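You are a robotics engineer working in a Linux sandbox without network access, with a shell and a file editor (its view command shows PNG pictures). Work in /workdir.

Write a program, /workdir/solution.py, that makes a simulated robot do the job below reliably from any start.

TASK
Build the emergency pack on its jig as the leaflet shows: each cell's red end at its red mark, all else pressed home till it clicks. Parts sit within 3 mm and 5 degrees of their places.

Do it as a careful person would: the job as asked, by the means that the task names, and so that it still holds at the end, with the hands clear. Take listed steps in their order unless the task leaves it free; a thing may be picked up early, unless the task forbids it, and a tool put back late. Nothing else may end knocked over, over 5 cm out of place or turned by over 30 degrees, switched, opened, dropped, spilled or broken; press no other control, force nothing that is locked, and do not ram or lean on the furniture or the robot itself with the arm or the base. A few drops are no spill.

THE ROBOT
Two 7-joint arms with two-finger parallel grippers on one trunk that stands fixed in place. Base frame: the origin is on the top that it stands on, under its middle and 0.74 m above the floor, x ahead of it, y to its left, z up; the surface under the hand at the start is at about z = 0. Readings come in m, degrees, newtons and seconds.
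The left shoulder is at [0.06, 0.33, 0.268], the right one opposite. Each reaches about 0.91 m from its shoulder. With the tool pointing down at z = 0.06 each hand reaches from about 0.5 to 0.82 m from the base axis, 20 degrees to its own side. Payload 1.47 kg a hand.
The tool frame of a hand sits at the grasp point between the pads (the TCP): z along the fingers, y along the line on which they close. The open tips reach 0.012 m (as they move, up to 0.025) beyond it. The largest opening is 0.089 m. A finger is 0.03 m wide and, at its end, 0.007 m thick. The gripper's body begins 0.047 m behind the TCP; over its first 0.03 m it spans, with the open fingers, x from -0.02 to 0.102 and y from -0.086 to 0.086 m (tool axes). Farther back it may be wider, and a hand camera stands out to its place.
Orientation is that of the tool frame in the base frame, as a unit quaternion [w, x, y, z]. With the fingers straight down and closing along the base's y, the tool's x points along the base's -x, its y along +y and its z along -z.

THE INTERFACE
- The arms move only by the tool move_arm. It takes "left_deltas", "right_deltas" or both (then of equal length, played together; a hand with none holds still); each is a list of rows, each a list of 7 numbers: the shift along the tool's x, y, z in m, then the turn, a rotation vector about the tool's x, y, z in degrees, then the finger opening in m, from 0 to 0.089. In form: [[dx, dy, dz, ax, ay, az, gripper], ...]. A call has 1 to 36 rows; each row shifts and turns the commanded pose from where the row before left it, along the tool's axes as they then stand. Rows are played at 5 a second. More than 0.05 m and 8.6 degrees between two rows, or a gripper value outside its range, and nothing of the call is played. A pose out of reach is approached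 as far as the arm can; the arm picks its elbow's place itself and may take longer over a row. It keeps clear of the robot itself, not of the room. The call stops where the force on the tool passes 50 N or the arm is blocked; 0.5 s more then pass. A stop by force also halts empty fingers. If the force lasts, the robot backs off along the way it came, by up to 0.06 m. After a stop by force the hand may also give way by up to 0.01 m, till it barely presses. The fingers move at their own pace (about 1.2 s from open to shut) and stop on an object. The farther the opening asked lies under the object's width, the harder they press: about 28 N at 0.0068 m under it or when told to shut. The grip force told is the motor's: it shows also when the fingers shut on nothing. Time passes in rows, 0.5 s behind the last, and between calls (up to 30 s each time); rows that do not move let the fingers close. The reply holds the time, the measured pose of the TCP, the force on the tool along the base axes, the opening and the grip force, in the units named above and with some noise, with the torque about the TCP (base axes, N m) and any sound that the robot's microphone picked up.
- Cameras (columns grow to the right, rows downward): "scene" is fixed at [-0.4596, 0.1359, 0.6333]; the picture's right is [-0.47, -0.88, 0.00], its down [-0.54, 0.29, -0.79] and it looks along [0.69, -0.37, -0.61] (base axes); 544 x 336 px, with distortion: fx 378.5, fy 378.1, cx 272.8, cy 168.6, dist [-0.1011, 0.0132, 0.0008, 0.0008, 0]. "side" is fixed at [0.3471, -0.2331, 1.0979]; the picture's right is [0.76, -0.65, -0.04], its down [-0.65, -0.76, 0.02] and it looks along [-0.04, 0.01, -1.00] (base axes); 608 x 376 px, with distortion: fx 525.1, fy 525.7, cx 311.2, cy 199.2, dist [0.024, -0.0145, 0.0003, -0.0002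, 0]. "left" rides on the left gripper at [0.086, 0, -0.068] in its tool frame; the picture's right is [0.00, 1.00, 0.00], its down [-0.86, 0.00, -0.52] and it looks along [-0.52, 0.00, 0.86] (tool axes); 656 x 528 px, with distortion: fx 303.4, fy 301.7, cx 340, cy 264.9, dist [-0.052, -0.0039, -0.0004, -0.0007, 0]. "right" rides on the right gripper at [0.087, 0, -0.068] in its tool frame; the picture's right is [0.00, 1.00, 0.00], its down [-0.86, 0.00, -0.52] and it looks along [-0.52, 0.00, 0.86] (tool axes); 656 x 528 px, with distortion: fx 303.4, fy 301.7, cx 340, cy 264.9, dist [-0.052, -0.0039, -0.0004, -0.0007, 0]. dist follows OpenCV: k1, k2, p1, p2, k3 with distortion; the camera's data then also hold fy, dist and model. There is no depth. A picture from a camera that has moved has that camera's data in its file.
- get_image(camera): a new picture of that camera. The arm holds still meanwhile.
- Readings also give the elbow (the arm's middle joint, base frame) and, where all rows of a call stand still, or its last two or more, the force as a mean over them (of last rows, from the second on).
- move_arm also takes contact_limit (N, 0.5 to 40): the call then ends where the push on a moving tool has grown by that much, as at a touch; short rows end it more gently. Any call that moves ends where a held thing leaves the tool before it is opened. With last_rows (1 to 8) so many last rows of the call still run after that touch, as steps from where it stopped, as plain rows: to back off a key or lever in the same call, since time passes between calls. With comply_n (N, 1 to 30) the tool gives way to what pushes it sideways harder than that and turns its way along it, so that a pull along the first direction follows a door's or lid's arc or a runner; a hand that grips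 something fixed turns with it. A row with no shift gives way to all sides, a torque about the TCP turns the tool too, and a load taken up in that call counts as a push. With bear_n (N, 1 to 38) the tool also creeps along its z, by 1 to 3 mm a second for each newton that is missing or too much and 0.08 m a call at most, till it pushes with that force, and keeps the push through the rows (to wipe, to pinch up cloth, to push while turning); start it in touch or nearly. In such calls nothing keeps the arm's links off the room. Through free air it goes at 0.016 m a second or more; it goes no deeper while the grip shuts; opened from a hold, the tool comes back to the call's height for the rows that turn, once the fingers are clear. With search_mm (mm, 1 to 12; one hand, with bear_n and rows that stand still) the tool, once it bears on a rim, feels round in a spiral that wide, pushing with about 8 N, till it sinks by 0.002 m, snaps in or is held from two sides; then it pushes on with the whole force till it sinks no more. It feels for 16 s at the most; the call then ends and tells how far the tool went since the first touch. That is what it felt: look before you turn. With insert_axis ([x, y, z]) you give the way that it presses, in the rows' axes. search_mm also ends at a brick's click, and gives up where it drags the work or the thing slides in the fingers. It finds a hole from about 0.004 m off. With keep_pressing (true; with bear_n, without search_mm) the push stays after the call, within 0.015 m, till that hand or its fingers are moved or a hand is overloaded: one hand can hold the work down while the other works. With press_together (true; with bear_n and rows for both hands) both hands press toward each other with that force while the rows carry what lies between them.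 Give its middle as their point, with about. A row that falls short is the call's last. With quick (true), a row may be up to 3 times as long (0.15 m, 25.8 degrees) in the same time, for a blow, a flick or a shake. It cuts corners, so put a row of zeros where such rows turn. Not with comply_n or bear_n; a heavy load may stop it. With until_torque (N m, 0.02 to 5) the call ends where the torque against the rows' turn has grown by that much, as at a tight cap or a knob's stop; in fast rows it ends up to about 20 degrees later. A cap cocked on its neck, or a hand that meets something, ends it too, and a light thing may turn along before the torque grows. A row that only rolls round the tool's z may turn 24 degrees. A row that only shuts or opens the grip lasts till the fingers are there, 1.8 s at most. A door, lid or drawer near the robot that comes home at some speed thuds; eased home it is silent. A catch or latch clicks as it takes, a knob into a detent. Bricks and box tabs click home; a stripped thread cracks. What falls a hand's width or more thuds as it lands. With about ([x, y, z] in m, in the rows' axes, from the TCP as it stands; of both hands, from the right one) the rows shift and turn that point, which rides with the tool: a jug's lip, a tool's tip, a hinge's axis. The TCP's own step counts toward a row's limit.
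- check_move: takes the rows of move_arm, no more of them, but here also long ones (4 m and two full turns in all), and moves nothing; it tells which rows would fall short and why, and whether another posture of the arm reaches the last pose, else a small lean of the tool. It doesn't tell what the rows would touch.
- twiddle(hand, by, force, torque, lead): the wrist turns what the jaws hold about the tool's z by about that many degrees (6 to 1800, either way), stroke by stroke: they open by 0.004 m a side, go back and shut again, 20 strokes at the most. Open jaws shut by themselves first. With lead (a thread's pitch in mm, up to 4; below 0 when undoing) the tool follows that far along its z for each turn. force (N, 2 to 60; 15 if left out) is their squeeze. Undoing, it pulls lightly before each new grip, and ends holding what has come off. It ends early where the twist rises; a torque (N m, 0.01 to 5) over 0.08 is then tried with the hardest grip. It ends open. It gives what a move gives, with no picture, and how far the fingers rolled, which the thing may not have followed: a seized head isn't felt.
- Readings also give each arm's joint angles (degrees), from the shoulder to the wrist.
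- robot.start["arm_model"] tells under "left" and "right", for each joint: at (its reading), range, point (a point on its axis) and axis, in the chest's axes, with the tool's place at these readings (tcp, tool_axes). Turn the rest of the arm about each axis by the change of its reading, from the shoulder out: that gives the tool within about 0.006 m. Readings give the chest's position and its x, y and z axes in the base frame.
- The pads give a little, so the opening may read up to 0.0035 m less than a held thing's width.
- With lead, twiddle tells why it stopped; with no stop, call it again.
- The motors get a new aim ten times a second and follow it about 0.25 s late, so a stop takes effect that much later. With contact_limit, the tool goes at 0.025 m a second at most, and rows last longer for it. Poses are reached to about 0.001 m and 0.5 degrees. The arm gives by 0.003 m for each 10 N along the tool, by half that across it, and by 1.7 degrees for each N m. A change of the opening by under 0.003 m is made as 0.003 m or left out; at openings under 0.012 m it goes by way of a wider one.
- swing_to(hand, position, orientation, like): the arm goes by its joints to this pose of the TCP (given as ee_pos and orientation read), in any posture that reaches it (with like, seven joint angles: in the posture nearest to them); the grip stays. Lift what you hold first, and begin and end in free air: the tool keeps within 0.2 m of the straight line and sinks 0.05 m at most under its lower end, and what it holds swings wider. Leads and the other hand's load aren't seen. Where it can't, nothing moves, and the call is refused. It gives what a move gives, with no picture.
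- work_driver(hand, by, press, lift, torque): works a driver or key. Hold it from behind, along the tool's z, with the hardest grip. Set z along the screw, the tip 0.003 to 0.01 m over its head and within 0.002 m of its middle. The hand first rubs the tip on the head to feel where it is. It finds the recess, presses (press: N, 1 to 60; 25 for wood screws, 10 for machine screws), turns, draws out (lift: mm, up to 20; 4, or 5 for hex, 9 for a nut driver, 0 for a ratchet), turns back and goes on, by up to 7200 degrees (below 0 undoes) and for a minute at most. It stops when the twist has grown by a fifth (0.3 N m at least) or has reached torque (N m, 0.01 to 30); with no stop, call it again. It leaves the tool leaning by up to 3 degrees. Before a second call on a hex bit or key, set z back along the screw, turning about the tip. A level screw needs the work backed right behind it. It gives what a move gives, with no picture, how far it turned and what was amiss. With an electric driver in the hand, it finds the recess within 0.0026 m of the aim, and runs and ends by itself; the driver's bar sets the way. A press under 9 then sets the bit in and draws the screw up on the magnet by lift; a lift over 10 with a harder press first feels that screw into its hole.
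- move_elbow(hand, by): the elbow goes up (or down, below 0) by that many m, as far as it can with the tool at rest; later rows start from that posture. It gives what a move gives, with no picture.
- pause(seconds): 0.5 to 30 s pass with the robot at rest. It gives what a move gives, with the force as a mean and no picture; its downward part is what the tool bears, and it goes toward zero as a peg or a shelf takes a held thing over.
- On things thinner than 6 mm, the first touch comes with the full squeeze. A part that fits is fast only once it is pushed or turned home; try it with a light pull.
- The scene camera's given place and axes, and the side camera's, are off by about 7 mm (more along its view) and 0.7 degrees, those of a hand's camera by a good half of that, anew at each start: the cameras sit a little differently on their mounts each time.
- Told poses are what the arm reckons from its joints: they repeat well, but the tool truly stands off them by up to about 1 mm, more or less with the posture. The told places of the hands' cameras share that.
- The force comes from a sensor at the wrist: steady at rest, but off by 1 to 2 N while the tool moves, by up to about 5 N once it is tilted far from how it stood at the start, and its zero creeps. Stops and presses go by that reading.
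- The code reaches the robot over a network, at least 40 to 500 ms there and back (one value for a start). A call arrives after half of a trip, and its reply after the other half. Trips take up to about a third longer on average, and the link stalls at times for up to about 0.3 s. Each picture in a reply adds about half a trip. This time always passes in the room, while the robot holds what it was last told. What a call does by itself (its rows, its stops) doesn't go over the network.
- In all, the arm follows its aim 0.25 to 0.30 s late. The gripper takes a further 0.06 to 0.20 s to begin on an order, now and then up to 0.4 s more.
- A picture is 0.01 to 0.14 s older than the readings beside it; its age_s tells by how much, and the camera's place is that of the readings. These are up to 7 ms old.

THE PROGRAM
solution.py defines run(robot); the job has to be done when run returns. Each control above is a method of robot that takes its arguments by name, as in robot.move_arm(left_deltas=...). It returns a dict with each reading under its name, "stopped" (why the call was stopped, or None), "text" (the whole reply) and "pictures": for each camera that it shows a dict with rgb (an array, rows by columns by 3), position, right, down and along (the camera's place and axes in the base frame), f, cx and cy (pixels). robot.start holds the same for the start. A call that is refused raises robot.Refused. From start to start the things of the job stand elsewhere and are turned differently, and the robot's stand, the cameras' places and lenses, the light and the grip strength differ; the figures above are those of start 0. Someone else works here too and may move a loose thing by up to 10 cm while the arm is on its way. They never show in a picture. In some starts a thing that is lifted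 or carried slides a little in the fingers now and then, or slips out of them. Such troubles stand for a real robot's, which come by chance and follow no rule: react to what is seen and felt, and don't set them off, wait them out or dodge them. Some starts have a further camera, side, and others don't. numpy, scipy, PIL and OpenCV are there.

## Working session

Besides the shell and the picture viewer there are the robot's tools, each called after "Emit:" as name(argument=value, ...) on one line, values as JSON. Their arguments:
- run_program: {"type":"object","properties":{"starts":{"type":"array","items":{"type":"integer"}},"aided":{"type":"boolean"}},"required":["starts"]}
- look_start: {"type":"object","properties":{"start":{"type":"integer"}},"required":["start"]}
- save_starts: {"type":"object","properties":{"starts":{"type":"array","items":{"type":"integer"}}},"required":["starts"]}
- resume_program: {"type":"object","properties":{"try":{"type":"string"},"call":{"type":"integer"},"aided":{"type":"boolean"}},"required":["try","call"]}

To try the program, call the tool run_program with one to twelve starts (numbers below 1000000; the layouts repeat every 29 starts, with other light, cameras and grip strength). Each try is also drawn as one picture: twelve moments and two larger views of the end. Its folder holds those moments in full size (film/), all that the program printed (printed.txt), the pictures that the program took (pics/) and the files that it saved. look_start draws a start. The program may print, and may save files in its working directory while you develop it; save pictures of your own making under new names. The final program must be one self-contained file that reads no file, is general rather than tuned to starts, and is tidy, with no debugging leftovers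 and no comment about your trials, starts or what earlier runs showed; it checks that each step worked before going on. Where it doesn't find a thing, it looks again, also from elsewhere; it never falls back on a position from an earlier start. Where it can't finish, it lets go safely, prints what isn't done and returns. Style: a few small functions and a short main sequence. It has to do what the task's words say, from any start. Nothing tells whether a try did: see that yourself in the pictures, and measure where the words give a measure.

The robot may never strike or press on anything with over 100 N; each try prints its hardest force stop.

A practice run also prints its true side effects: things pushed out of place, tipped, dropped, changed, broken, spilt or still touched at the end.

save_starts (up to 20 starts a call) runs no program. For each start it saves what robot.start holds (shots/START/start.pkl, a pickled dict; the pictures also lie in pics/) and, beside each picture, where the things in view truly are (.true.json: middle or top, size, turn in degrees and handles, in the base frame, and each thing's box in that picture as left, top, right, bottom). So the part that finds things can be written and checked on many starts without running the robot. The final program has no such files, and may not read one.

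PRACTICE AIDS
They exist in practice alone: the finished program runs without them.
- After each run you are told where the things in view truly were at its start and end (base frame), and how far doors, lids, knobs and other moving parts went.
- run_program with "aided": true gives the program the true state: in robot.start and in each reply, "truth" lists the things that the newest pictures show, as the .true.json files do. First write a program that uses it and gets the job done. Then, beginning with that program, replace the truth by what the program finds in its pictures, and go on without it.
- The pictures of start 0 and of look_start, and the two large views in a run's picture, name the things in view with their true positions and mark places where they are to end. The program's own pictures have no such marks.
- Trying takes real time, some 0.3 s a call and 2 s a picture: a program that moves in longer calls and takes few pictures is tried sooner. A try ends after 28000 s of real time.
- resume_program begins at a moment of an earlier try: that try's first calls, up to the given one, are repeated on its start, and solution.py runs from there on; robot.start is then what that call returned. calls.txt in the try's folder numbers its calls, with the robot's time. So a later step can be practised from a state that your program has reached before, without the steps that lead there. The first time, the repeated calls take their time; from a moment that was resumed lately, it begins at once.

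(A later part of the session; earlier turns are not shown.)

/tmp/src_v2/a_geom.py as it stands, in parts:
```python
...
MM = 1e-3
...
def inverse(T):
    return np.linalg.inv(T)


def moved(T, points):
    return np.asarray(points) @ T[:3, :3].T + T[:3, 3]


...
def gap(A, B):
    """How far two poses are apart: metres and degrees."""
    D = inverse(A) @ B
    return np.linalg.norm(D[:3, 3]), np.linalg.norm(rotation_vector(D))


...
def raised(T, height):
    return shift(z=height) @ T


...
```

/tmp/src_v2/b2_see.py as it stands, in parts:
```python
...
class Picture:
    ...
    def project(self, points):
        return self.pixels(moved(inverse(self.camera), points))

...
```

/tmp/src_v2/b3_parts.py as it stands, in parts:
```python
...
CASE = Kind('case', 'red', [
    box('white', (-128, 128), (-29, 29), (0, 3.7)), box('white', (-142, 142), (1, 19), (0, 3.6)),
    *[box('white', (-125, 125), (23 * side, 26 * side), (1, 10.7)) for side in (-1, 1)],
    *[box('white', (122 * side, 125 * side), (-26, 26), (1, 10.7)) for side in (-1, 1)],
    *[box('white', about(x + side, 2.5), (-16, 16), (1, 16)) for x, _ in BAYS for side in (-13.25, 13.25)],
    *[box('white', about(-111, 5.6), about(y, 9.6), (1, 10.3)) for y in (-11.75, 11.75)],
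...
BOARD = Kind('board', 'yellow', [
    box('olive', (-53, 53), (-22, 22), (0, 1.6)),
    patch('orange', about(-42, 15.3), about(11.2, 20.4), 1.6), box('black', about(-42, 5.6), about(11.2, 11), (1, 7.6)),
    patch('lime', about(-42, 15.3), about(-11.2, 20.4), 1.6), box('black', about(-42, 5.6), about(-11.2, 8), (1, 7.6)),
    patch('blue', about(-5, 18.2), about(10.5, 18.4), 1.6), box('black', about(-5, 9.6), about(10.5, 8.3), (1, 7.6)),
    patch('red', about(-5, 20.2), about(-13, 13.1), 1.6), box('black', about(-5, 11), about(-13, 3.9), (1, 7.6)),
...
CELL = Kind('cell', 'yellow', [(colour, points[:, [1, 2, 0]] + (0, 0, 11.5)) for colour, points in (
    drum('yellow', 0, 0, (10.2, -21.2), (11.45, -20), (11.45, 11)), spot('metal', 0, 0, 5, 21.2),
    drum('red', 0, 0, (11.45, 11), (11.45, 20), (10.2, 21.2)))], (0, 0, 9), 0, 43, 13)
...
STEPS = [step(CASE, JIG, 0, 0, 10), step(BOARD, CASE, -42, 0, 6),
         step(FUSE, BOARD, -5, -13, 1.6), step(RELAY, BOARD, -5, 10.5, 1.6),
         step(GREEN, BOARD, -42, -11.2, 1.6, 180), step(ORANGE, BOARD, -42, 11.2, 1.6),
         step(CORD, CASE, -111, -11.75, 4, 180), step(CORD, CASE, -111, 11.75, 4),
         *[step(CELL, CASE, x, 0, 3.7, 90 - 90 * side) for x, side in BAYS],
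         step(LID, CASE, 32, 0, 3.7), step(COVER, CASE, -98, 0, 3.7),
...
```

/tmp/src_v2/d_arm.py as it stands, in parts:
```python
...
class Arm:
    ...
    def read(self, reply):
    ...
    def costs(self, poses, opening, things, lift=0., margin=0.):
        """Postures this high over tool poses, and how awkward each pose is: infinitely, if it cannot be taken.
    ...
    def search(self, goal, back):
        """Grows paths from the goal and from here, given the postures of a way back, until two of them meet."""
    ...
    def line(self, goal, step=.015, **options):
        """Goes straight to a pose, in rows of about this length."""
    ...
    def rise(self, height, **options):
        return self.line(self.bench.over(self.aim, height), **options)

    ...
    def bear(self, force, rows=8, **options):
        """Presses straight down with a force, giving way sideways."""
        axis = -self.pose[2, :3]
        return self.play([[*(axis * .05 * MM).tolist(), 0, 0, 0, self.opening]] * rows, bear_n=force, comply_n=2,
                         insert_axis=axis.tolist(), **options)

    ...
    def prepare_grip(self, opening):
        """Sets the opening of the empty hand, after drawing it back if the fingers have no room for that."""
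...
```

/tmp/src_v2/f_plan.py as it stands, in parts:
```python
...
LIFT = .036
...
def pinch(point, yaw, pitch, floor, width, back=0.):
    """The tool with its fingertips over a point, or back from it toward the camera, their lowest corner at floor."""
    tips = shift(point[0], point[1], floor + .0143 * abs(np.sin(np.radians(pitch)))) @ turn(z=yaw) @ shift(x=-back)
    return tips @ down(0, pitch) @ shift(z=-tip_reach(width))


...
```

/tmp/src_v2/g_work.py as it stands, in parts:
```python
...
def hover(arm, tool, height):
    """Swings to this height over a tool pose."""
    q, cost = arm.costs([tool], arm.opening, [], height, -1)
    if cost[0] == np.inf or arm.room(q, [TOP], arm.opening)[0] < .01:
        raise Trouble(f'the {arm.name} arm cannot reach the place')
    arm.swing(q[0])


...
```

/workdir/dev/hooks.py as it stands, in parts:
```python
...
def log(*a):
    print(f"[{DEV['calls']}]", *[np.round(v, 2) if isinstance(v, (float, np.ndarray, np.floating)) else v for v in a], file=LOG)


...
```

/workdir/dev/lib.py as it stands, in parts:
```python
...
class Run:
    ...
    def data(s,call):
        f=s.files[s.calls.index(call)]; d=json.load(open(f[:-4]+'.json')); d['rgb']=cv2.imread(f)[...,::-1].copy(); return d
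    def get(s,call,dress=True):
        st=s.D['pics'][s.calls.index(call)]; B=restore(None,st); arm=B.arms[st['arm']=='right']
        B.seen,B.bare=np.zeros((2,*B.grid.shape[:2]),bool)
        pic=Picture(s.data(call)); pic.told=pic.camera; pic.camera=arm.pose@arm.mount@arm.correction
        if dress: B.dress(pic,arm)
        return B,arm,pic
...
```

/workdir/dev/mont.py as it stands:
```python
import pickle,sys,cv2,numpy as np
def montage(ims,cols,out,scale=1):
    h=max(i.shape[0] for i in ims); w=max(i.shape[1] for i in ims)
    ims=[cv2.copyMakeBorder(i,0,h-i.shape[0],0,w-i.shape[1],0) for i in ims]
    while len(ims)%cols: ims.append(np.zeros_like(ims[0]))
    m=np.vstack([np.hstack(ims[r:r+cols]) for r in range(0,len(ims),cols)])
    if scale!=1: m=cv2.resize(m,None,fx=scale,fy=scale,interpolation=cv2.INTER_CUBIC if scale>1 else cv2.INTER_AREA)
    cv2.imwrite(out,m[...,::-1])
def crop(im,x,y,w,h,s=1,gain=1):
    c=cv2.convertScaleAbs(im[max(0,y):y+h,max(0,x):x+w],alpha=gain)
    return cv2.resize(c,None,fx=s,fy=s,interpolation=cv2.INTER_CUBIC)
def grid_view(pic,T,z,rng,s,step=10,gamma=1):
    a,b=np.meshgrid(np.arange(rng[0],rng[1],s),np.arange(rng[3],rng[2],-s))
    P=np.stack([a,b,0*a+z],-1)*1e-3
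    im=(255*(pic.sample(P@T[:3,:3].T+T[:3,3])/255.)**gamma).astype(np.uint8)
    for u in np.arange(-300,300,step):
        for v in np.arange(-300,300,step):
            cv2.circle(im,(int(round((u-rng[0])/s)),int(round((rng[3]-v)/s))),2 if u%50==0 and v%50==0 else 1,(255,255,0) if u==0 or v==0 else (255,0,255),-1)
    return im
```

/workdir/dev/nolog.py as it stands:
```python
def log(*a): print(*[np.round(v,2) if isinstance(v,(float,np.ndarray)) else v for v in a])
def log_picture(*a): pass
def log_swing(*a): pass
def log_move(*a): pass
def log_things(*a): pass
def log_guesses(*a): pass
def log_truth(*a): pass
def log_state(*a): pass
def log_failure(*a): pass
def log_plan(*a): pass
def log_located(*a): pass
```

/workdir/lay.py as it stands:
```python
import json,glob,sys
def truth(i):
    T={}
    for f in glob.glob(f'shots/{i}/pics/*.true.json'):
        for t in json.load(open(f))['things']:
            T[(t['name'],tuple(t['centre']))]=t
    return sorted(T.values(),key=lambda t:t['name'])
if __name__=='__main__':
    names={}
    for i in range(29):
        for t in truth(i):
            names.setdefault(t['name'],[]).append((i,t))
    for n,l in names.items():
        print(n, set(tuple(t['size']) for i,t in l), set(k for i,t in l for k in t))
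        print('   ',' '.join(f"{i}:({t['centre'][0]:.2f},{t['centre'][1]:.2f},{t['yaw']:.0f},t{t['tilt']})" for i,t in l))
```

```bash
cd /workdir && ./r <<'E'
import glob,re,collections,numpy as np
for f in sorted(glob.glob('/workdir/runs/0*/log.txt')):
    s=open(f).read()
    for m in re.finditer(r'STATE (\d+) (lens|button)(.*?)(?=STATE|END)',s,re.S):
        h=re.findall(r'heard: (\w+)',m[3])
        if not h: continue
        tr=re.findall(r'truth (?:green charge lens|red test button) \[(.*?)\] yaw.*tilt (\S+)',m[3].split('heard')[-1])
        b=[l for l in m[3].splitlines() if "'bear_n': 2}" in l or "'bear_n': 18}" in l or "'bear_n': 20}" in l][-2:]
        g=[re.search(r'z (\S+) e \[(.*?)\] F \[(.*?)\]',l).groups() for l in b]
        print(f[14:-8],m[2][:4],''.join(x[0] for x in h),'TOP' if 'top height' in m[3] else '',tr and (tr[0][0].split()[2],tr[0][1]),' | '.join(f"{z} e {','.join(e.split())} F {','.join(F.split())}" for z,e,F in g))
E
```

```text
024_start0 lens sps  ('-0.1', '0') 78.7 e -0.,0.3,1. F -2.6,-0.3,19.3 | 79.1 e 1.3,-3.2,-0.8 F 0.7,1.6,2.2
024_start0 butt s  ('-0.1', '0') 69.6 e 0.4,-0.2,-0.6 F 1.6,0.4,19.2 | 69.9 e 0.,-0.7,-0.7 F 2.1,1.6,2.6
024_start14 lens s  ('-0.1', '0') 77.9 e 0.2,-0.7,0.4 F -3.1,-0.2,21.6 | 78.5 e -1.9,4.2,-1. F 1.7,-1.2,2.6
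024_start14 butt s  ('-0.1', '0') 69.2 e -0.1,-0.,-0.3 F -1.8,0.8,19.3 | 69.4 e 0.1,0.2,-0.6 F 2.9,-1.6,0.1
024_start6 lens sp  ('0.9', '0') 79.2 e 0.8,0.7,0.2 F -0.6,-0.9,19.1 | 79.7 e -3.1,-2.3,-0.9 F 0.4,1.,3.7
024_start6 butt s  ('-0.1', '0') 78.1 e -0.,0.,-0.4 F -1.,0.2,20.2 | 78.9 e -2.5,-1.9,-1.2 F 0.8,1.8,2.3
024_start9 lens s  ('-0.1', '0') 78.2 e 0.6,-0.9,-0.1 F -1.1,-1.1,18.9 | 78.5 e -2.7,3.,-0.7 F 1.,0.8,2.6
024_start9 butt s  ('-0.1', '0') 68.9 e -0.,-0.1,-0.4 F 0.5,1.5,18.2 | 68.8 e 0.8,-0.1,-0.3 F 2.,2.3,1.7
025_start25 lens s  ('-0.1', '0') 78.6 e 0.1,-0.2,-0.6 F 0.7,-0.9,19.7 | 79.0 e 2.5,-3.8,-0.9 F 0.9,-1.1,2.1
025_start25 butt s  ('-0.1', '0') 69.3 e -0.,0.,-0.4 F 0.1,-0.9,17.8 | 69.5 e 0.4,-0.4,-0.6 F 2.7,-0.6,0.2
027_start10 lens s  ('-0.1', '0') 69.5 e 0.1,-0.1,-0.4 F -2.1,1.2,18.3 | 69.5 e 0.5,-0.7,-0.4 F 2.2,1.,1.3
027_start10 butt s  ('-0.1', '0') 69.2 e 0.1,-0.1,-0.4 F -1.4,1.3,18.1 | 69.3 e 0.1,-0.1,-0.5 F 1.8,0.7,1.7
027_start22 lens s  ('-0.1', '0') 69.1 e -0.2,-0.1,-0.5 F 0.6,1.2,18.3 | 69.4 e 0.2,-0.3,-0.7 F 1.5,2.1,1.7
027_start22 butt s  ('-0.1', '0') 69.3 e 0.,0.,-0.4 F 1.,1.6,17.1 | 69.4 e -0.1,-0.1,-0.5 F 1.,2.,2.1
027_start28 lens s  ('-0.1', '0') 69.4 e 0.,-0.,-0.4 F 0.,0.5,18.3 | 69.6 e 0.2,0.9,-0.6 F 1.5,1.5,2.1
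027_start28 butt s  ('-0.1', '0') 69.4 e 0.,0.1,-0.4 F 1.5,0.6,17.2 | 69.5 e -0.1,0.2,-0.5 F 2.,1.,1.9
027_start5 lens s  ('-0.1', '0') 78.5 e -0.,-0.1,-0.5 F 0.3,-1.6,19.1 | 78.6 e 3.1,-3.5,-0.6 F 1.2,-1.6,2.5
027_start5 butt sp  ('0.9', '0') 69.1 e -0.,-0.1,-0.4 F 1.7,-1.1,15.9 | 70.3 e 1.3,-0.5,-1.6 F 2.6,-2.3,-0.1
027_start8 lens sp  ('0.9', '0') 69.5 e -0.,-0.1,-0.4 F 2.,-0.9,17.1 | 70.8 e -1.1,-0.8,-1.7 F 2.7,1.4,0.7
027_start8 butt s  ('-0.1', '0') 69.4 e -0.1,-0.1,-0.3 F -1.,-1.,17.3 | 69.8 e -0.6,-0.7,-0.8 F 1.9,0.9,0.2
030_start13 lens s  ('-0.1', '0') 69.0 e -0.2,-0.,-0.5 F 1.,2.9,16. | 68.8 e -0.9,-0.5,-0.2 F 2.7,2.4,-0.2
030_start13 butt s  ('-0.1', '0') 69.3 e 0.,-0.,-0.3 F 0.6,0.2,17.7 | 69.3 e -0.9,0.1,-0.4 F 3.6,-0.9,2.4
030_start16 lens sp  ('0.9', '0') 69.6 e -0.4,0.4,-0.5 F 1.1,-1.,18.2 | 70.5 e -1.4,0.8,-1.3 F 1.3,-1.2,1.8
030_start16 butt sp  ('0.9', '0') 69.5 e -0.1,0.1,-0.4 F 1.2,-1.8,16.3 | 70.0 e -0.5,1.,-0.9 F 0.9,-0.7,3.6
030_start17 lens s  ('-0.1', '0') 69.4 e 0.,0.,-0.4 F -0.1,-1.2,19.3 | 69.4 e 0.,-0.1,-0.4 F 2.3,0.9,2.6
030_start17 butt s TOP [] 78.1 e 0.1,0.1,-0.6 F 1.9,0.8,18.5 | 78.5 e 2.6,4.2,-0.9 F -0.1,-0.8,1.7
030_start3 lens s  ('-0.1', '0') 69.2 e 0.,-0.,-0.4 F 1.2,-1.7,17.6 | 69.2 e -0.5,0.5,-0.4 F 2.4,-1.6,2.9
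030_start3 butt s  ('-0.1', '0') 69.2 e -0.,0.1,-0.4 F 2.,-0.5,17.8 | 69.5 e -0.5,0.8,-0.7 F 2.2,-2.,2.9
030_start7 lens s  ('-0.1', '0') 69.6 e -0.1,-0.1,-0.4 F 1.9,1.6,18. | 69.7 e -0.8,-0.3,-0.5 F 2.8,1.4,2.1
030_start7 butt s  ('-0.1', '0') 71.9 e -0.2,-0.1,-0.4 F -0.4,-0.7,17.4 | 72.1 e -0.3,-0.6,-0.6 F 2.3,2.,1.5
031_start19 lens s  ('-0.1', '0') 69.26 e 0.,0.,-0.4 F 1.5,2.5,16.3 | 69.36 e -0.5,-0.3,-0.5 F 1.8,1.4,1.7
031_start19 butt s  ('-0.1', '0') 69.06 e 0.,-0.1,-0.3 F -0.4,-2.2,18.4 | 69.26 e -0.6,-1.,-0.6 F 2.1,1.3,1.6
031_start20 lens s  ('-0.1', '0') 69.03 e 0.1,0.1,-0.4 F 1.6,-0.5,16.8 | 69.03 e -0.4,0.8,-0.4 F -0.6,1.,4.3
031_start20 butt s  ('-0.1', '0') 69.33 e 0.,-0.,-0.4 F 0.6,-0.2,18.1 | 69.43 e -0.2,0.6,-0.5 F 1.2,2.,2.5
031_start26 lens s  ('-0.1', '0') 69.64 e 0.,-0.,-0.4 F -1.1,2.3,18.5 | 69.74 e -0.2,0.7,-0.5 F 2.1,-1.5,2.1
031_start26 butt s  ('-0.1', '0') 69.44 e 0.1,-0.1,-0.3 F -0.9,1.,18.9 | 69.34 e 0.6,-0.3,-0.3 F 2.,-1.2,2.2
035_start24 lens s  [] 69.32 e -0.1,0.1,-0.4 F 0.6,0.8,20.2 | 69.62 e -0.1,1.3,-0.7 F 2.3,3.4,0.5
035_start24 butt s  [] 69.22 e -0.,0.1,-0.4 F -0.3,1.,17.5 | 69.32 e 0.,0.6,-0.5 F 2.1,3.2,0.9
039_start163 lens s  ('-0.1', '0') 69.25 e -0.,-0.,-0.4 F -1.3,-1.9,18.8 | 69.25 e 0.4,1.2,-0.4 F 2.7,0.6,2.
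039_start163 butt s  ('-0.1', '0') 69.15 e -0.1,0.1,-0.4 F 1.9,-0.9,16.6 | 69.05 e 0.9,0.5,-0.3 F 2.7,0.4,2.
039_start165 lens sp  ('0.9', '0') 68.93 e 0.,-0.,-0.4 F 1.7,0.,19. | 70.03 e -0.6,1.4,-1.5 F 0.9,1.6,3.2
039_start165 butt sps  ('-0.1', '0') 69.03 e 0.,0.1,-0.4 F 0.8,0.,18. | 68.93 e -0.3,0.6,-0.3 F 0.7,1.,4.5
039_start169 lens s  ('-0.1', '0') 69.29 e 0.,-0.1,-0.4 F -2.3,1.1,18.6 | 69.29 e 0.2,-0.1,-0.4 F 2.6,0.5,2.2
039_start169 butt sps  ('-0.1', '0') 68.99 e 0.,-0.1,-0.4 F 1.2,1.5,18.1 | 69.09 e 0.1,-1.1,-0.5 F 1.1,3.1,2.1
041_start147 lens sps  ('-0.1', '0') 69.47 e -0.,0.1,-0.4 F 1.4,1.3,16.6 | 69.67 e 1.,0.7,-0.6 F 0.9,1.1,1.9
041_start147 butt s  ('-0.1', '0') 69.37 e 0.,0.,-0.4 F 0.5,-0.2,18.6 | 69.57 e -0.2,-0.1,-0.6 F 2.9,1.2,0.6
041_start153 lens s  ('-0.1', '0') 69.48 e -0.1,-0.1,-0.3 F 0.3,0.3,17. | 69.58 e 0.1,-0.3,-0.5 F 2.4,1.8,1.1
041_start153 butt s  ('-0.1', '0') 69.49 e -0.3,-0.1,-0.6 F 2.3,1.2,17.8 | 69.49 e -0.3,-1.,-0.4 F 2.3,2.2,2.
041_start157 lens s  ('-0.1', '0') 71.61 e -0.1,-0.1,-0.4 F -0.2,-2.,18.3 | 71.61 e -0.8,-0.3,-0.3 F 1.2,0.7,3.
041_start157 butt s  ('-0.1', '0') 69.29 e 0.,0.,-0.5 F 1.2,-0.5,18.3 | 69.28 e -1.,-0.7,-0.4 F 2.2,1.7,1.5
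041_start158 lens s  ('-0.1', '0') 69.4 e 0.,-0.1,-0.4 F 1.6,1.3,17.6 | 69.49 e -0.8,-0.6,-0.5 F 2.,2.8,1.6
041_start158 butt s  ('-0.1', '0') 69.25 e 0.,-0.,-0.4 F 1.2,0.3,18.1 | 69.25 e 0.1,0.4,-0.4 F 0.5,-0.3,4.3
041_start159 lens sp  ('0.9', '0') 68.98 e -0.5,0.8,-0.6 F 1.2,-2.9,16. | 69.68 e -0.4,0.6,-1.1 F 3.,-1.6,0.8
041_start159 butt s  ('-0.1', '0') 69.19 e -0.,0.3,-0.4 F 2.9,-1.6,16.7 | 69.29 e 0.1,-0.1,-0.5 F 2.5,-1.2,2.6
042_start174 lens s  ('-0.1', '0') 69.46 e 0.,-0.,-0.4 F 0.9,0.8,18.1 | 69.56 e -0.4,1.,-0.5 F 1.3,3.1,2.1
042_start174 butt s TOP [] 78.26 e 0.1,0.1,-0.5 F 0.7,1.,20. | 78.46 e -1.,4.5,-0.7 F -0.7,0.8,3.5
042_start177 lens s  ('-0.1', '0') 69.21 e -0.1,-0.1,-0.4 F 1.2,0.2,17.1 | 69.11 e 0.8,-0.6,-0.3 F 1.8,-1.,3.4
042_start177 butt s  ('-0.1', '0') 69.01 e 0.2,-0.2,-0.6 F 2.6,-1.6,16.2 | 69.21 e 0.1,0.,-0.6 F 3.2,-1.7,1.
042_start178 lens s  ('-0.1', '0') 69.0 e -0.1,-0.1,-0.4 F -0.2,0.5,17.7 | 69.4 e -0.9,-0.6,-0.8 F 1.7,2.8,2.1
042_start178 butt s  ('-0.1', '0') 68.98 e 0.,-0.1,-0.4 F 1.1,2.2,17.4 | 68.98 e -1.,-0.7,-0.4 F 1.8,3.,1.9
042_start179 lens sps  ('-0.1', '0') 69.24 e 0.1,-0.1,-0.4 F 0.9,-1.7,17.7 | 69.54 e 1.2,-0.7,-0.7 F 3.4,-0.7,1.
042_start179 butt s  ('-0.1', '0') 69.43 e -0.,0.,-0.4 F 0.4,-0.6,17.5 | 69.33 e 0.7,-0.8,-0.3 F 2.8,-0.1,2.2
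042_start180 lens sp  ('0.9', '0') 69.24 e 0.,0.,-0.4 F 1.5,0.,18.5 | 70.04 e -1.3,-1.1,-1.2 F 1.6,2.1,1.6
042_start180 butt s  ('-0.1', '0') 69.12 e -0.1,-0.,-0.4 F -0.8,-0.9,17.6 | 69.12 e -1.,-0.6,-0.4 F 2.9,0.7,2.6
045_start183 lens s  ('-0.1', '0') 69.75 e 0.,-0.,-0.4 F -2.2,-1.9,19.6 | 69.65 e -0.6,1.1,-0.3 F 1.8,2.3,2.
045_start183 butt s  ('-0.1', '0') 69.24 e 0.,-0.,-0.4 F -1.3,-0.5,16.9 | 69.24 e -0.2,0.4,-0.4 F 1.1,1.9,2.3
045_start184 lens s  ('-0.1', '0') 70.17 e 0.,-0.2,-0.3 F -0.6,2.6,18.6 | 69.97 e 0.4,-0.8,-0.2 F 2.6,1.5,1.8
045_start184 butt sps  ('-0.1', '0') 69.17 e 0.,0.,-0.4 F 0.1,0.9,18. | 69.37 e 0.8,-0.9,-0.6 F 2.8,-1.5,0.9
045_start185 lens s  ('-0.1', '0') 68.89 e -0.1,0.1,-0.3 F 0.,-1.2,18.6 | 69.09 e 0.4,0.4,-0.6 F 2.1,0.6,3.
045_start185 butt s  ('-0.1', '0') 69.89 e 0.1,0.1,-0.4 F 0.5,0.8,18.2 | 69.99 e 0.2,0.9,-0.5 F 1.6,2.3,0.7
045_start189 lens s  ('-0.1', '0') 69.13 e -0.2,-0.2,-0.4 F -1.4,-0.9,17.2 | 69.23 e -0.3,-0.3,-0.5 F 0.1,1.5,1.2
045_start189 butt sp  ('0.9', '0') 68.83 e -0.3,-0.3,-0.5 F -0.4,0.5,18.6 | 69.83 e -0.9,-0.9,-1.4 F 0.2,2.5,1.2
045_start191 lens s  ('-0.1', '0') 69.69 e -0.,0.1,-0.3 F -1.7,-1.1,18.2 | 69.7 e 0.9,0.7,-0.4 F 2.6,-0.7,2.6
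045_start191 butt s  ('-0.1', '0') 69.18 e -0.,-0.,-0.4 F 1.6,0.,16.7 | 69.38 e 0.8,0.5,-0.6 F 2.7,1.4,0.6
052_start196 lens s  ('-0.1', '0') 68.91 e 0.,-0.1,-0.4 F 0.4,0.5,18.4 | 69.11 e -0.6,-0.7,-0.6 F 1.6,1.1,2.2
052_start196 butt s  ('-0.1', '0') 69.5 e -0.1,-0.2,-0.4 F 0.5,0.2,16.5 | 69.7 e -0.6,-0.6,-0.6 F 1.7,1.,2.1
052_start197 lens s  ('-0.1', '0') 71.69 e -0.2,0.1,-0.4 F 1.7,0.2,18.2 | 71.9 e -1.4,0.2,-0.3 F 2.7,-2.1,0.9
052_start197 butt s  ('-0.1', '0') 69.76 e -0.,0.1,-0.4 F -0.2,2.3,19.6 | 70.06 e -0.8,0.7,-0.7 F 2.6,-2.,1.3
052_start199 lens sp  ('0.9', '0') 68.76 e 0.1,-0.,-0.4 F 0.,0.2,18.1 | 69.86 e 1.,-1.4,-1.5 F 1.4,1.3,3.
052_start199 butt s  ('-0.1', '0') 69.06 e 0.1,-0.,-0.4 F -1.2,0.9,17.4 | 69.06 e 0.6,-0.3,-0.4 F -0.5,1.3,3.8
052_start200 lens s  ('-0.1', '0') 69.39 e -0.1,0.1,-0.5 F 0.6,-1.5,18.7 | 69.48 e 0.3,0.5,-0.5 F 1.4,-1.3,2.8
052_start200 butt sps  ('-0.1', '0') 69.27 e -0.,0.1,-0.4 F 1.6,-0.4,18.5 | 69.47 e -0.7,1.,-0.6 F 0.,-0.2,4.5
057_start202 lens sp  ('0.9', '0') 68.94 e -0.8,0.9,-0.5 F 2.5,1.2,18. | 69.84 e -0.4,0.3,-1.3 F 0.9,1.,3.1
057_start202 butt s  ('-0.1', '0') 69.01 e -0.,0.,-0.4 F 2.,0.5,16.5 | 69.11 e 0.5,-0.3,-0.5 F 1.7,1.4,1.2
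057_start203 lens s  ('-0.1', '0') 69.49 e 0.,0.,-0.4 F -1.3,-3.1,17.6 | 69.89 e 0.3,-0.7,-0.8 F 2.2,-0.4,1.7
057_start203 butt sps  ('-0.1', '0') 68.98 e -0.1,-0.1,-0.4 F 0.3,0.3,18.1 | 69.48 e 0.4,-0.7,-0.9 F 2.4,-0.5,2.2
057_start204 lens s  ('-0.1', '0') 69.28 e -0.,0.1,-0.4 F 0.4,0.1,17.3 | 69.38 e -0.5,0.7,-0.5 F 2.3,-1.9,1.3
057_start204 butt s  ('-0.1', '0') 69.19 e -0.1,0.1,-0.5 F 1.3,-2.4,16.5 | 69.09 e -0.9,0.7,-0.3 F 0.4,-0.3,3.5
057_start211 lens s  ('-0.1', '0') 69.96 e -0.,-0.1,-0.4 F 1.8,1.2,17.6 | 70.06 e -0.2,-0.6,-0.5 F 3.1,2.3,0.7
057_start211 butt sp  ('0.9', '0') 68.85 e 0.,0.,-0.4 F 1.9,0.3,18.7 | 69.35 e -0.7,-1.,-0.9 F -0.1,0.6,4.3
057_start215 lens s  ('-0.1', '0') 71.44 e -0.2,0.,-0.4 F 0.6,0.3,18.3 | 71.54 e -0.2,-0.5,-0.5 F 1.6,1.8,2.3
057_start215 butt sp  ('0.9', '0') 68.7 e -0.,-0.2,-0.5 F 2.1,1.3,18.3 | 69.7 e -0.9,-0.7,-1.4 F 1.4,2.1,2.1
057_start216 lens s  ('-0.1', '0') 69.58 e 0.,0.,-0.4 F 0.8,0.1,18.5 | 69.78 e -0.8,-0.,-0.6 F 0.8,2.3,0.9
057_start216 butt s  ('-0.1', '0') 69.64 e -0.1,-0.,-0.3 F -2.,0.9,17.8 | 69.84 e -0.,0.6,-0.6 F 1.4,-0.9,1.3
```

```bash
cd /workdir; cat dev/x_board.py; for r in $(grep -l "$(sed -n 3p dev/x_board.py | sed 's/[][*]/./g')" runs/*/solution.py | head -3); do echo $r; done; ./r <<'E'
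import glob,re,collections,numpy as np
Z=collections.defaultdict(collections.Counter); F=collections.defaultdict(collections.Counter)
for f in sorted(glob.glob('/workdir/runs/0[3-5]*/log.txt')):
    s=open(f).read()
    for m in re.finditer(r'STATE (\d+) (\w+)(.*?)(?=STATE|END)',s,re.S):
        t=re.findall(r'sits.*\n.*truth (.*?) \[(.*?)\] yaw.*tilt (\S+)',m[3])
        if t: Z[m[2]][(t[-1][0],t[-1][1].split()[2],t[-1][2])]+=1
        b=[int(x) for x in re.findall(r"'bear_n': (\d+)",m[3])]
        if b: F[m[2]][max(b)]+=1
for k in Z: print(k,dict(Z[k]),'\n    max force',sorted(F[k].items()))
E
grep -h "heard" runs/0*/log.txt | sed 's/.*heard/heard/' | cut -c1-60 | sort | uniq -c
```

```text
def fit_part(bench, step):
    seat = bench.seat(step)
    for n in range(20):
        BOARD.hold[2] = (8, 5)[n % 2] * MM
        try:
            clear_hands(bench)
            thing = next(t for t in bench.loose if t.kind is BOARD)
            if thing.stray or not n:
                thing = bench.find(step)
            plan = choose_plan(bench, thing, seat)
            take(bench, thing, plan)
            arm = plan.arm
            if plan.purpose != 'seat':
                put(bench, arm, plan.goal); thing.stray = True
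                continue
            arm.line(shift(0, .03, 0) @ arm.aim); arm.line(shift(0, -.03, 0) @ arm.aim)
            measure_hold(arm, arm.picture())
            put(bench, arm, spun(thing.pose, thing.middle, yaw=7 * (-1) ** (n // 3)))
            log('RESULT', n, BOARD.hold[2] * 1e3, 'ok')
        except Trouble as e:
            log('RESULT', n, BOARD.hold[2] * 1e3, e)
    raise SystemExit
runs/056_start200/solution.py
case {('white pack case', '-0.', '0'): 41} 
    max force [(18, 41), (20, 7)]
board {('charger board', '0.6', '0'): 27} 
    max force [(18, 27), (20, 23)]
fuse {('red fuse', '0.37', '0'): 43, ('red fuse', '0.37', '1'): 2} 
    max force [(18, 27), (24, 16), (30, 2)]
relay {('blue relay', '1.02', '0'): 39, ('blue relay', '1.02', '3'): 1, ('blue relay', '1.02', '1'): 4, ('blue relay', '1.02', '4'): 1} 
    max force [(24, 13), (30, 32)]
green {('green lamp terminal', '0.37', '1'): 1, ('green lamp terminal', '0.37', '0'): 42} 
    max force [(18, 20), (24, 18), (30, 5)]
orange {('orange mains terminal', '0.37', '0'): 39, ('orange mains terminal', '0.37', '1'): 4} 
    max force [(18, 12), (24, 24), (30, 6), (38, 1)]
cell {('yellow cell', '-0.2', '11'): 12, ('yellow cell', '0.8', '20'): 10, ('yellow cell', '-0.2', '9'): 28, ('yellow cell', '0.8', '8'): 2, ('yellow cell', '0.8', '9'): 6, ('yellow cell', '0.8', '25'): 1, ('yellow cell', '0.8', '41'): 2, ('yellow cell', '0.8', '4'): 1, ('yellow cell', '0.8', '116'): 1, ('yellow cell', '-0.2', '7'): 2, ('yellow cell', '0.8', '19'): 2, ('yellow cell', '-0.2', '10'): 14, ('yellow cell', '0.8', '39'): 4, ('yellow cell', '0.8', '21'): 7, ('yellow cell', '0.8', '22'): 1, ('yellow cell', '0.8', '24'): 2, ('yellow cell', '0.8', '26'): 1, ('yellow cell', '-0.2', '18'): 2, ('yellow cell', '0.8', '11'): 1, ('yellow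 cell', '-0.2', '5'): 2, ('yellow cell', '-0.2', '8'): 2, ('yellow cell', '-0.2', '6'): 3, ('yellow cell', '0.8', '23'): 1, ('yellow cell', '-0.2', '39'): 1, ('yellow cell', '-0.2', '101'): 1} 
    max force [(18, 109), (20, 16)]
lid {('long pack lid', '0.3', '0'): 39} 
    max force [(18, 17), (24, 23)]
cover {('grey terminal cover', '0.33', '0'): 38} 
    max force [(18, 21), (24, 17), (30, 1)]
lens {('green charge lens', '-0.1', '0'): 30, ('green charge lens', '0.9', '0'): 6} 
    max force [(18, 13), (24, 17), (30, 4), (36, 3)]
button {('red test button', '-0.1', '0'): 30, ('red test button', '0.9', '0'): 4} 
    max force [(18, 12), (24, 16), (30, 4), (36, 5)]
cord {('cord grip', '0.5', '0'): 1} 
    max force [(18, 1), (20, 52), (26, 30), (32, 2)]
     21 heard: pop
    534 heard: snap
      2 heard: snap | stopped in row 2 (right hand): the force on th
      2 heard: snap | stopped in row 3 (left hand): the force on the
      2 heard: snap | stopped in row 3 (right hand): the force on th
      7 heard: snap | stopped in row 4 (left hand): it sank and bear
      2 heard: snap | stopped in row 4 (right hand): it sank and bea
      2 heard: thud
```

```bash
cd /workdir && ./r <<'E'
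import glob,re,collections,numpy as np
for f in sorted(glob.glob('/workdir/runs/0[0-2]*/log.txt')+glob.glob('/workdir/runs/0[0-2]*/printed.txt')):
    s=open(f).read()
    for m in re.finditer(r'STATE (\d+) (case|board|cell)(.*?)(?=STATE|END)',s,re.S):
        b=[int(x) for x in re.findall(r"'bear_n': (\d+)",m[3])]
        if b and max(b)>20: print(f[14:],m[2],[(int(n),z) for n,z in re.findall(r"'bear_n': (\d+).*? z (\S+)",m[3])][-9:],re.findall('heard: \w+',m[3]))
E
ls view | head -50; ls runs | head -40
```

```text
a.png
b.png
c.png
scene0.png
scene1.png
side0.png
side1.png
024_start0
024_start12
024_start14
024_start2
024_start6
024_start9
025_start25
026_start1
026_start21
027_start10
027_start11
027_start22
027_start28
027_start5
027_start8
028_start10
029_start11
030_start13
030_start16
030_start17
030_start18
030_start3
030_start7
031_start19
031_start20
031_start24
031_start26
031_start27
031_start47
035_start24
036_start24
036_start47
037_start47
038_start24
038_start47
039_start147
039_start153
039_start163
039_start165
039_start169/tmp/t_15218.py:6: SyntaxWarning: invalid escape sequence '\w'
  if b and max(b)>20: print(f[14:],m[2],[(int(n),z) for n,z in re.findall(r"'bear_n': (\d+).*? z (\S+)",m[3])][-9:],re.findall('heard: \w+',m[3]))
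```

```bash
cd /workdir && ./r <<'E'
from lib import *
best=[]
for r,st in ((57,'202'),(57,'203'),(57,'204'),(57,'211'),(52,'196'),(52,'193'),(45,'189'),(45,'191'),(57,'215')):
    R=Run(r,st)
    for c,pp in zip(R.calls,R.D['pics']):
        if not pp['leaflet']: continue
        a=pp['arms'][pp['arm']=='right']; cam=a['pose']@a['mount']; L=pp['leaflet'][1]
        P=moved(inverse(cam)@L,np.array([(x,y,0) for x in np.linspace(-.2,.2,9) for y in np.linspace(.02,.3,7)]))
        u=P[:,:2]/np.maximum(P[:,2:],.01); vis=(abs(u[:,0])<1.1)&(u[:,1]>-.9)&(u[:,1]<.25)
        best.append(((vis/np.linalg.norm(P,axis=1)).mean()*vis.mean(),r,st,c))
best.sort(reverse=True); print(best[:4]); ims=[]
for _,r,st,c in best[:2]:
    R=Run(r,st); B,arm,pic=R.get(c,False)
    X,Y=np.meshgrid(np.linspace(-.215,.215,980),np.linspace(.31,0,706)); px=pic.project(moved(B.leaflet.pose,np.dstack([X,Y,0*X]))).astype(np.float32)
    im=cv2.remap(R.data(c)['rgb'],px[...,0],px[...,1],cv2.INTER_CUBIC); ims.append((im*(235/np.percentile(im,95))).clip(0,255).astype(np.uint8))
montage(ims,2,'/workdir/view/a.png')
E
cat > dev/x_click.py <<'E'
_push_home = push_home


def push_home(arm, tool, kind):
    if not kind.clicks:
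        for f in (17, 24, 30, 35, 38, 38):
            arm.bear(f)
    return _push_home(arm, tool, kind)


_fit_part = fit_part


def fit_part(bench, step):
    _fit_part(bench, step)
    thing = bench.seated[-1]
    spots = {CASE: [((10, 0), 3.7, 0), ((-60, 0), 3.7, 0)], BOARD: [((29, 0), 18.8, 0), ((-24, 0), 1.6, 90), ((10, 0), 1.6, 90)], CELL: [((0, 0), 23, 0)]}[thing.kind]
    arm = next(a for a in bench.arms if not a.parked)
    for p, z, facing in spots:
        tools = [thing.pose @ pinch(np.multiply(p, MM), facing + side, 0, z * MM, 0) for side in (0, 180)]
        top = min(tools, key=lambda T: gap(arm.pose, T)[1] + 100 * arm.costs([T], 0, [], LIFT)[1][0])
        arm.prepare_grip(0)
        hover(arm, top, LIFT)
        arm.line(raised(top, -4 * MM), .002, contact_limit=3)
        log('TOPTEST', thing.kind.name, p)
        for f in (10, 20, 28, 34, 38, 38, 20, 8):
            arm.bear(f)
        arm.rise(LIFT + .01)


STEPS[2] = STEPS[8]
E
python3 dev/build.py stop=3 extra=dev/x_click.py
```

```text
[(np.float64(1.0274326500626068), 52, '193', 999), (np.float64(0.6096018166034674), 52, '193', 890), (np.float64(0.5437705450846761), 52, '193', 832), (np.float64(0.537862161894061), 52, '193', 1207)]
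2420 lines
```

View /workdir/view/a.png

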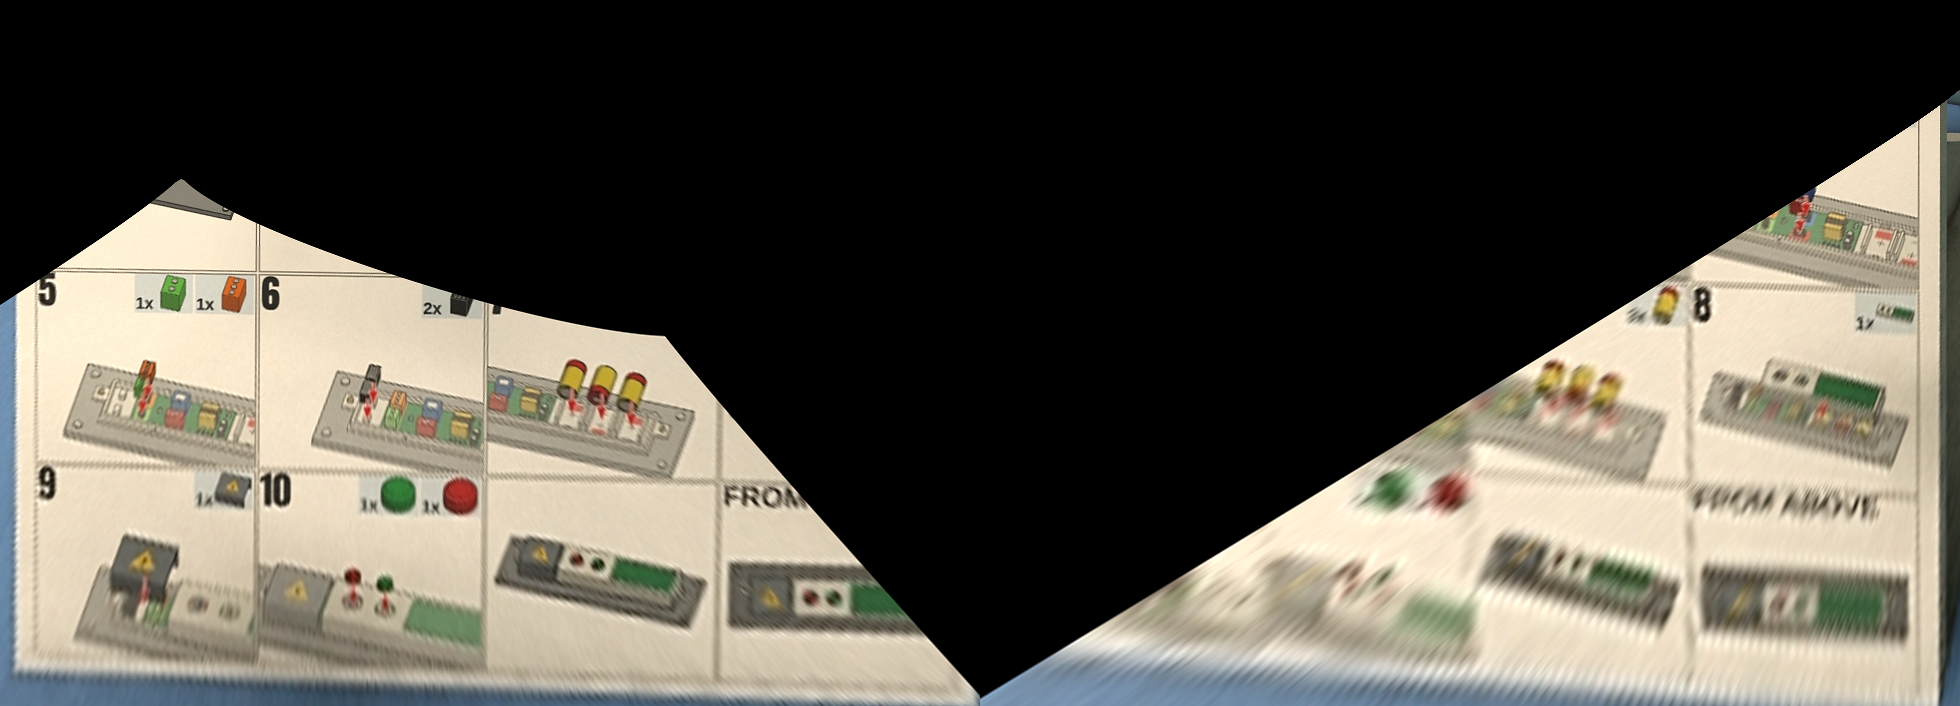

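Emit:
run_program(starts=[233,204], aided=true)

```text
start 233: the program ran to its end; ended at 480 s after 247 calls; force stops 1, the hardest at 50 N; side effects: none; picture: runs/064_start233/film.png
truly, at the start (base frame, m): white pack case middle [0.216, -0.002, 0.008], turned -87.0 degrees; charger board middle [0.492, 0.316, 0.01], turned 175.0 degrees; yellow cell middle [0.211, -0.189, 0.015], turned -88.0 degrees; yellow cell middle [0.212, -0.237, 0.015], turned -88.0 degrees; yellow cell middle [0.213, -0.285, 0.015], turned -88.0 degrees; blue relay middle [0.092, -0.018, 0.009], turned 75.0 degrees; red fuse middle [0.295, 0.448, 0.006], turned -99.0 degrees; orange mains terminal middle [0.424, 0.16, 0.007], turned 138.0 degrees; green lamp terminal middle [0.39, 0.236, 0.007], turned 140.0 degrees; cord grip middle [0.153, 0.02, 0.006], turned 38.0 degrees; cord grip middle [0.271, 0.364, 0.006], turned -113.0 degrees; long pack lid middle [0.386, -0.256, 0.015], turned 84.0 degrees; grey terminal cover middle [0.286, -0.361, 0.015], turned -109.0 degrees; red test button middle [0.425, -0.053, 0.007], turned 97.0 degrees; green charge lens middle [0.436, 0.014, 0.007], turned -84.0 degrees; emergency pack leaflet middle [0.617, 0.02, 0.133], turned -90.0 degrees
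truly, at the end (base frame, m): white pack case middle [0.314, 0.025, 0.018], turned -88.0 degrees; charger board middle [0.312, 0.067, 0.026], turned -88.0 degrees; yellow cell middle [0.315, -0.009, 0.025], turned -89.0 degrees; yellow cell middle [0.212, -0.237, 0.015], turned -88.0 degrees; yellow cell middle [0.213, -0.285, 0.015], turned -88.0 degrees; blue relay middle [0.092, -0.018, 0.009], turned 75.0 degrees; red fuse middle [0.295, 0.448, 0.006], turned -99.0 degrees; orange mains terminal middle [0.424, 0.16, 0.007], turned 138.0 degrees; green lamp terminal middle [0.39, 0.236, 0.007], turned 140.0 degrees; cord grip middle [0.153, 0.02, 0.006], turned 38.0 degrees; cord grip middle [0.271, 0.364, 0.006], turned -113.0 degrees; long pack lid middle [0.386, -0.256, 0.015], turned 84.0 degrees; grey terminal cover middle [0.286, -0.361, 0.015], turned -109.0 degrees; red test button middle [0.425, -0.053, 0.007], turned 97.0 degrees; green charge lens middle [0.436, 0.014, 0.007], turned -84.0 degrees; emergency pack leaflet middle [0.617, 0.02, 0.133], turned -90.0 degrees
calls 247 t 479.8 cpu 26

start 204: the program ran to its end; ended at 451 s after 247 calls; force stops 1, the hardest at 76 N; side effects: none; picture: runs/064_start204/film.png
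truly, at the start (base frame, m): white pack case middle [0.216, -0.002, 0.008], turned -87.0 degrees; charger board middle [0.492, 0.316, 0.01], turned 175.0 degrees; yellow cell middle [0.211, -0.189, 0.015], turned -88.0 degrees; yellow cell middle [0.212, -0.237, 0.015], turned -88.0 degrees; yellow cell middle [0.213, -0.285, 0.015], turned -88.0 degrees; blue relay middle [0.092, -0.018, 0.009], turned 75.0 degrees; red fuse middle [0.295, 0.448, 0.006], turned -99.0 degrees; orange mains terminal middle [0.424, 0.16, 0.007], turned 138.0 degrees; green lamp terminal middle [0.39, 0.236, 0.007], turned 140.0 degrees; cord grip middle [0.153, 0.02, 0.006], turned 38.0 degrees; cord grip middle [0.271, 0.364, 0.006], turned -113.0 degrees; long pack lid middle [0.386, -0.256, 0.015], turned 84.0 degrees; grey terminal cover middle [0.286, -0.361, 0.015], turned -109.0 degrees; red test button middle [0.425, -0.053, 0.007], turned 97.0 degrees; green charge lens middle [0.436, 0.014, 0.007], turned -84.0 degrees; emergency pack leaflet middle [0.617, 0.02, 0.133], turned -90.0 degrees
truly, at the end (base frame, m): white pack case middle [0.314, 0.025, 0.018], turned -88.0 degrees; charger board middle [0.313, 0.066, 0.026], turned -88.0 degrees; yellow cell middle [0.315, -0.009, 0.025], turned -88.0 degrees; yellow cell middle [0.212, -0.237, 0.015], turned -88.0 degrees; yellow cell middle [0.213, -0.285, 0.015], turned -88.0 degrees; blue relay middle [0.092, -0.018, 0.009], turned 75.0 degrees; red fuse middle [0.295, 0.448, 0.006], turned -99.0 degrees; orange mains terminal middle [0.424, 0.16, 0.007], turned 138.0 degrees; green lamp terminal middle [0.39, 0.236, 0.007], turned 140.0 degrees; cord grip middle [0.153, 0.02, 0.006], turned 38.0 degrees; cord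 grip middle [0.271, 0.364, 0.006], turned -113.0 degrees; long pack lid middle [0.386, -0.256, 0.015], turned 84.0 degrees; grey terminal cover middle [0.286, -0.361, 0.015], turned -109.0 degrees; red test button middle [0.425, -0.053, 0.007], turned 97.0 degrees; green charge lens middle [0.436, 0.014, 0.007], turned -84.0 degrees; emergency pack leaflet middle [0.617, 0.02, 0.133], turned -90.0 degrees
Trying again: the case is no longer where it was seen.
calls 247 t 450.9 cpu 25
```

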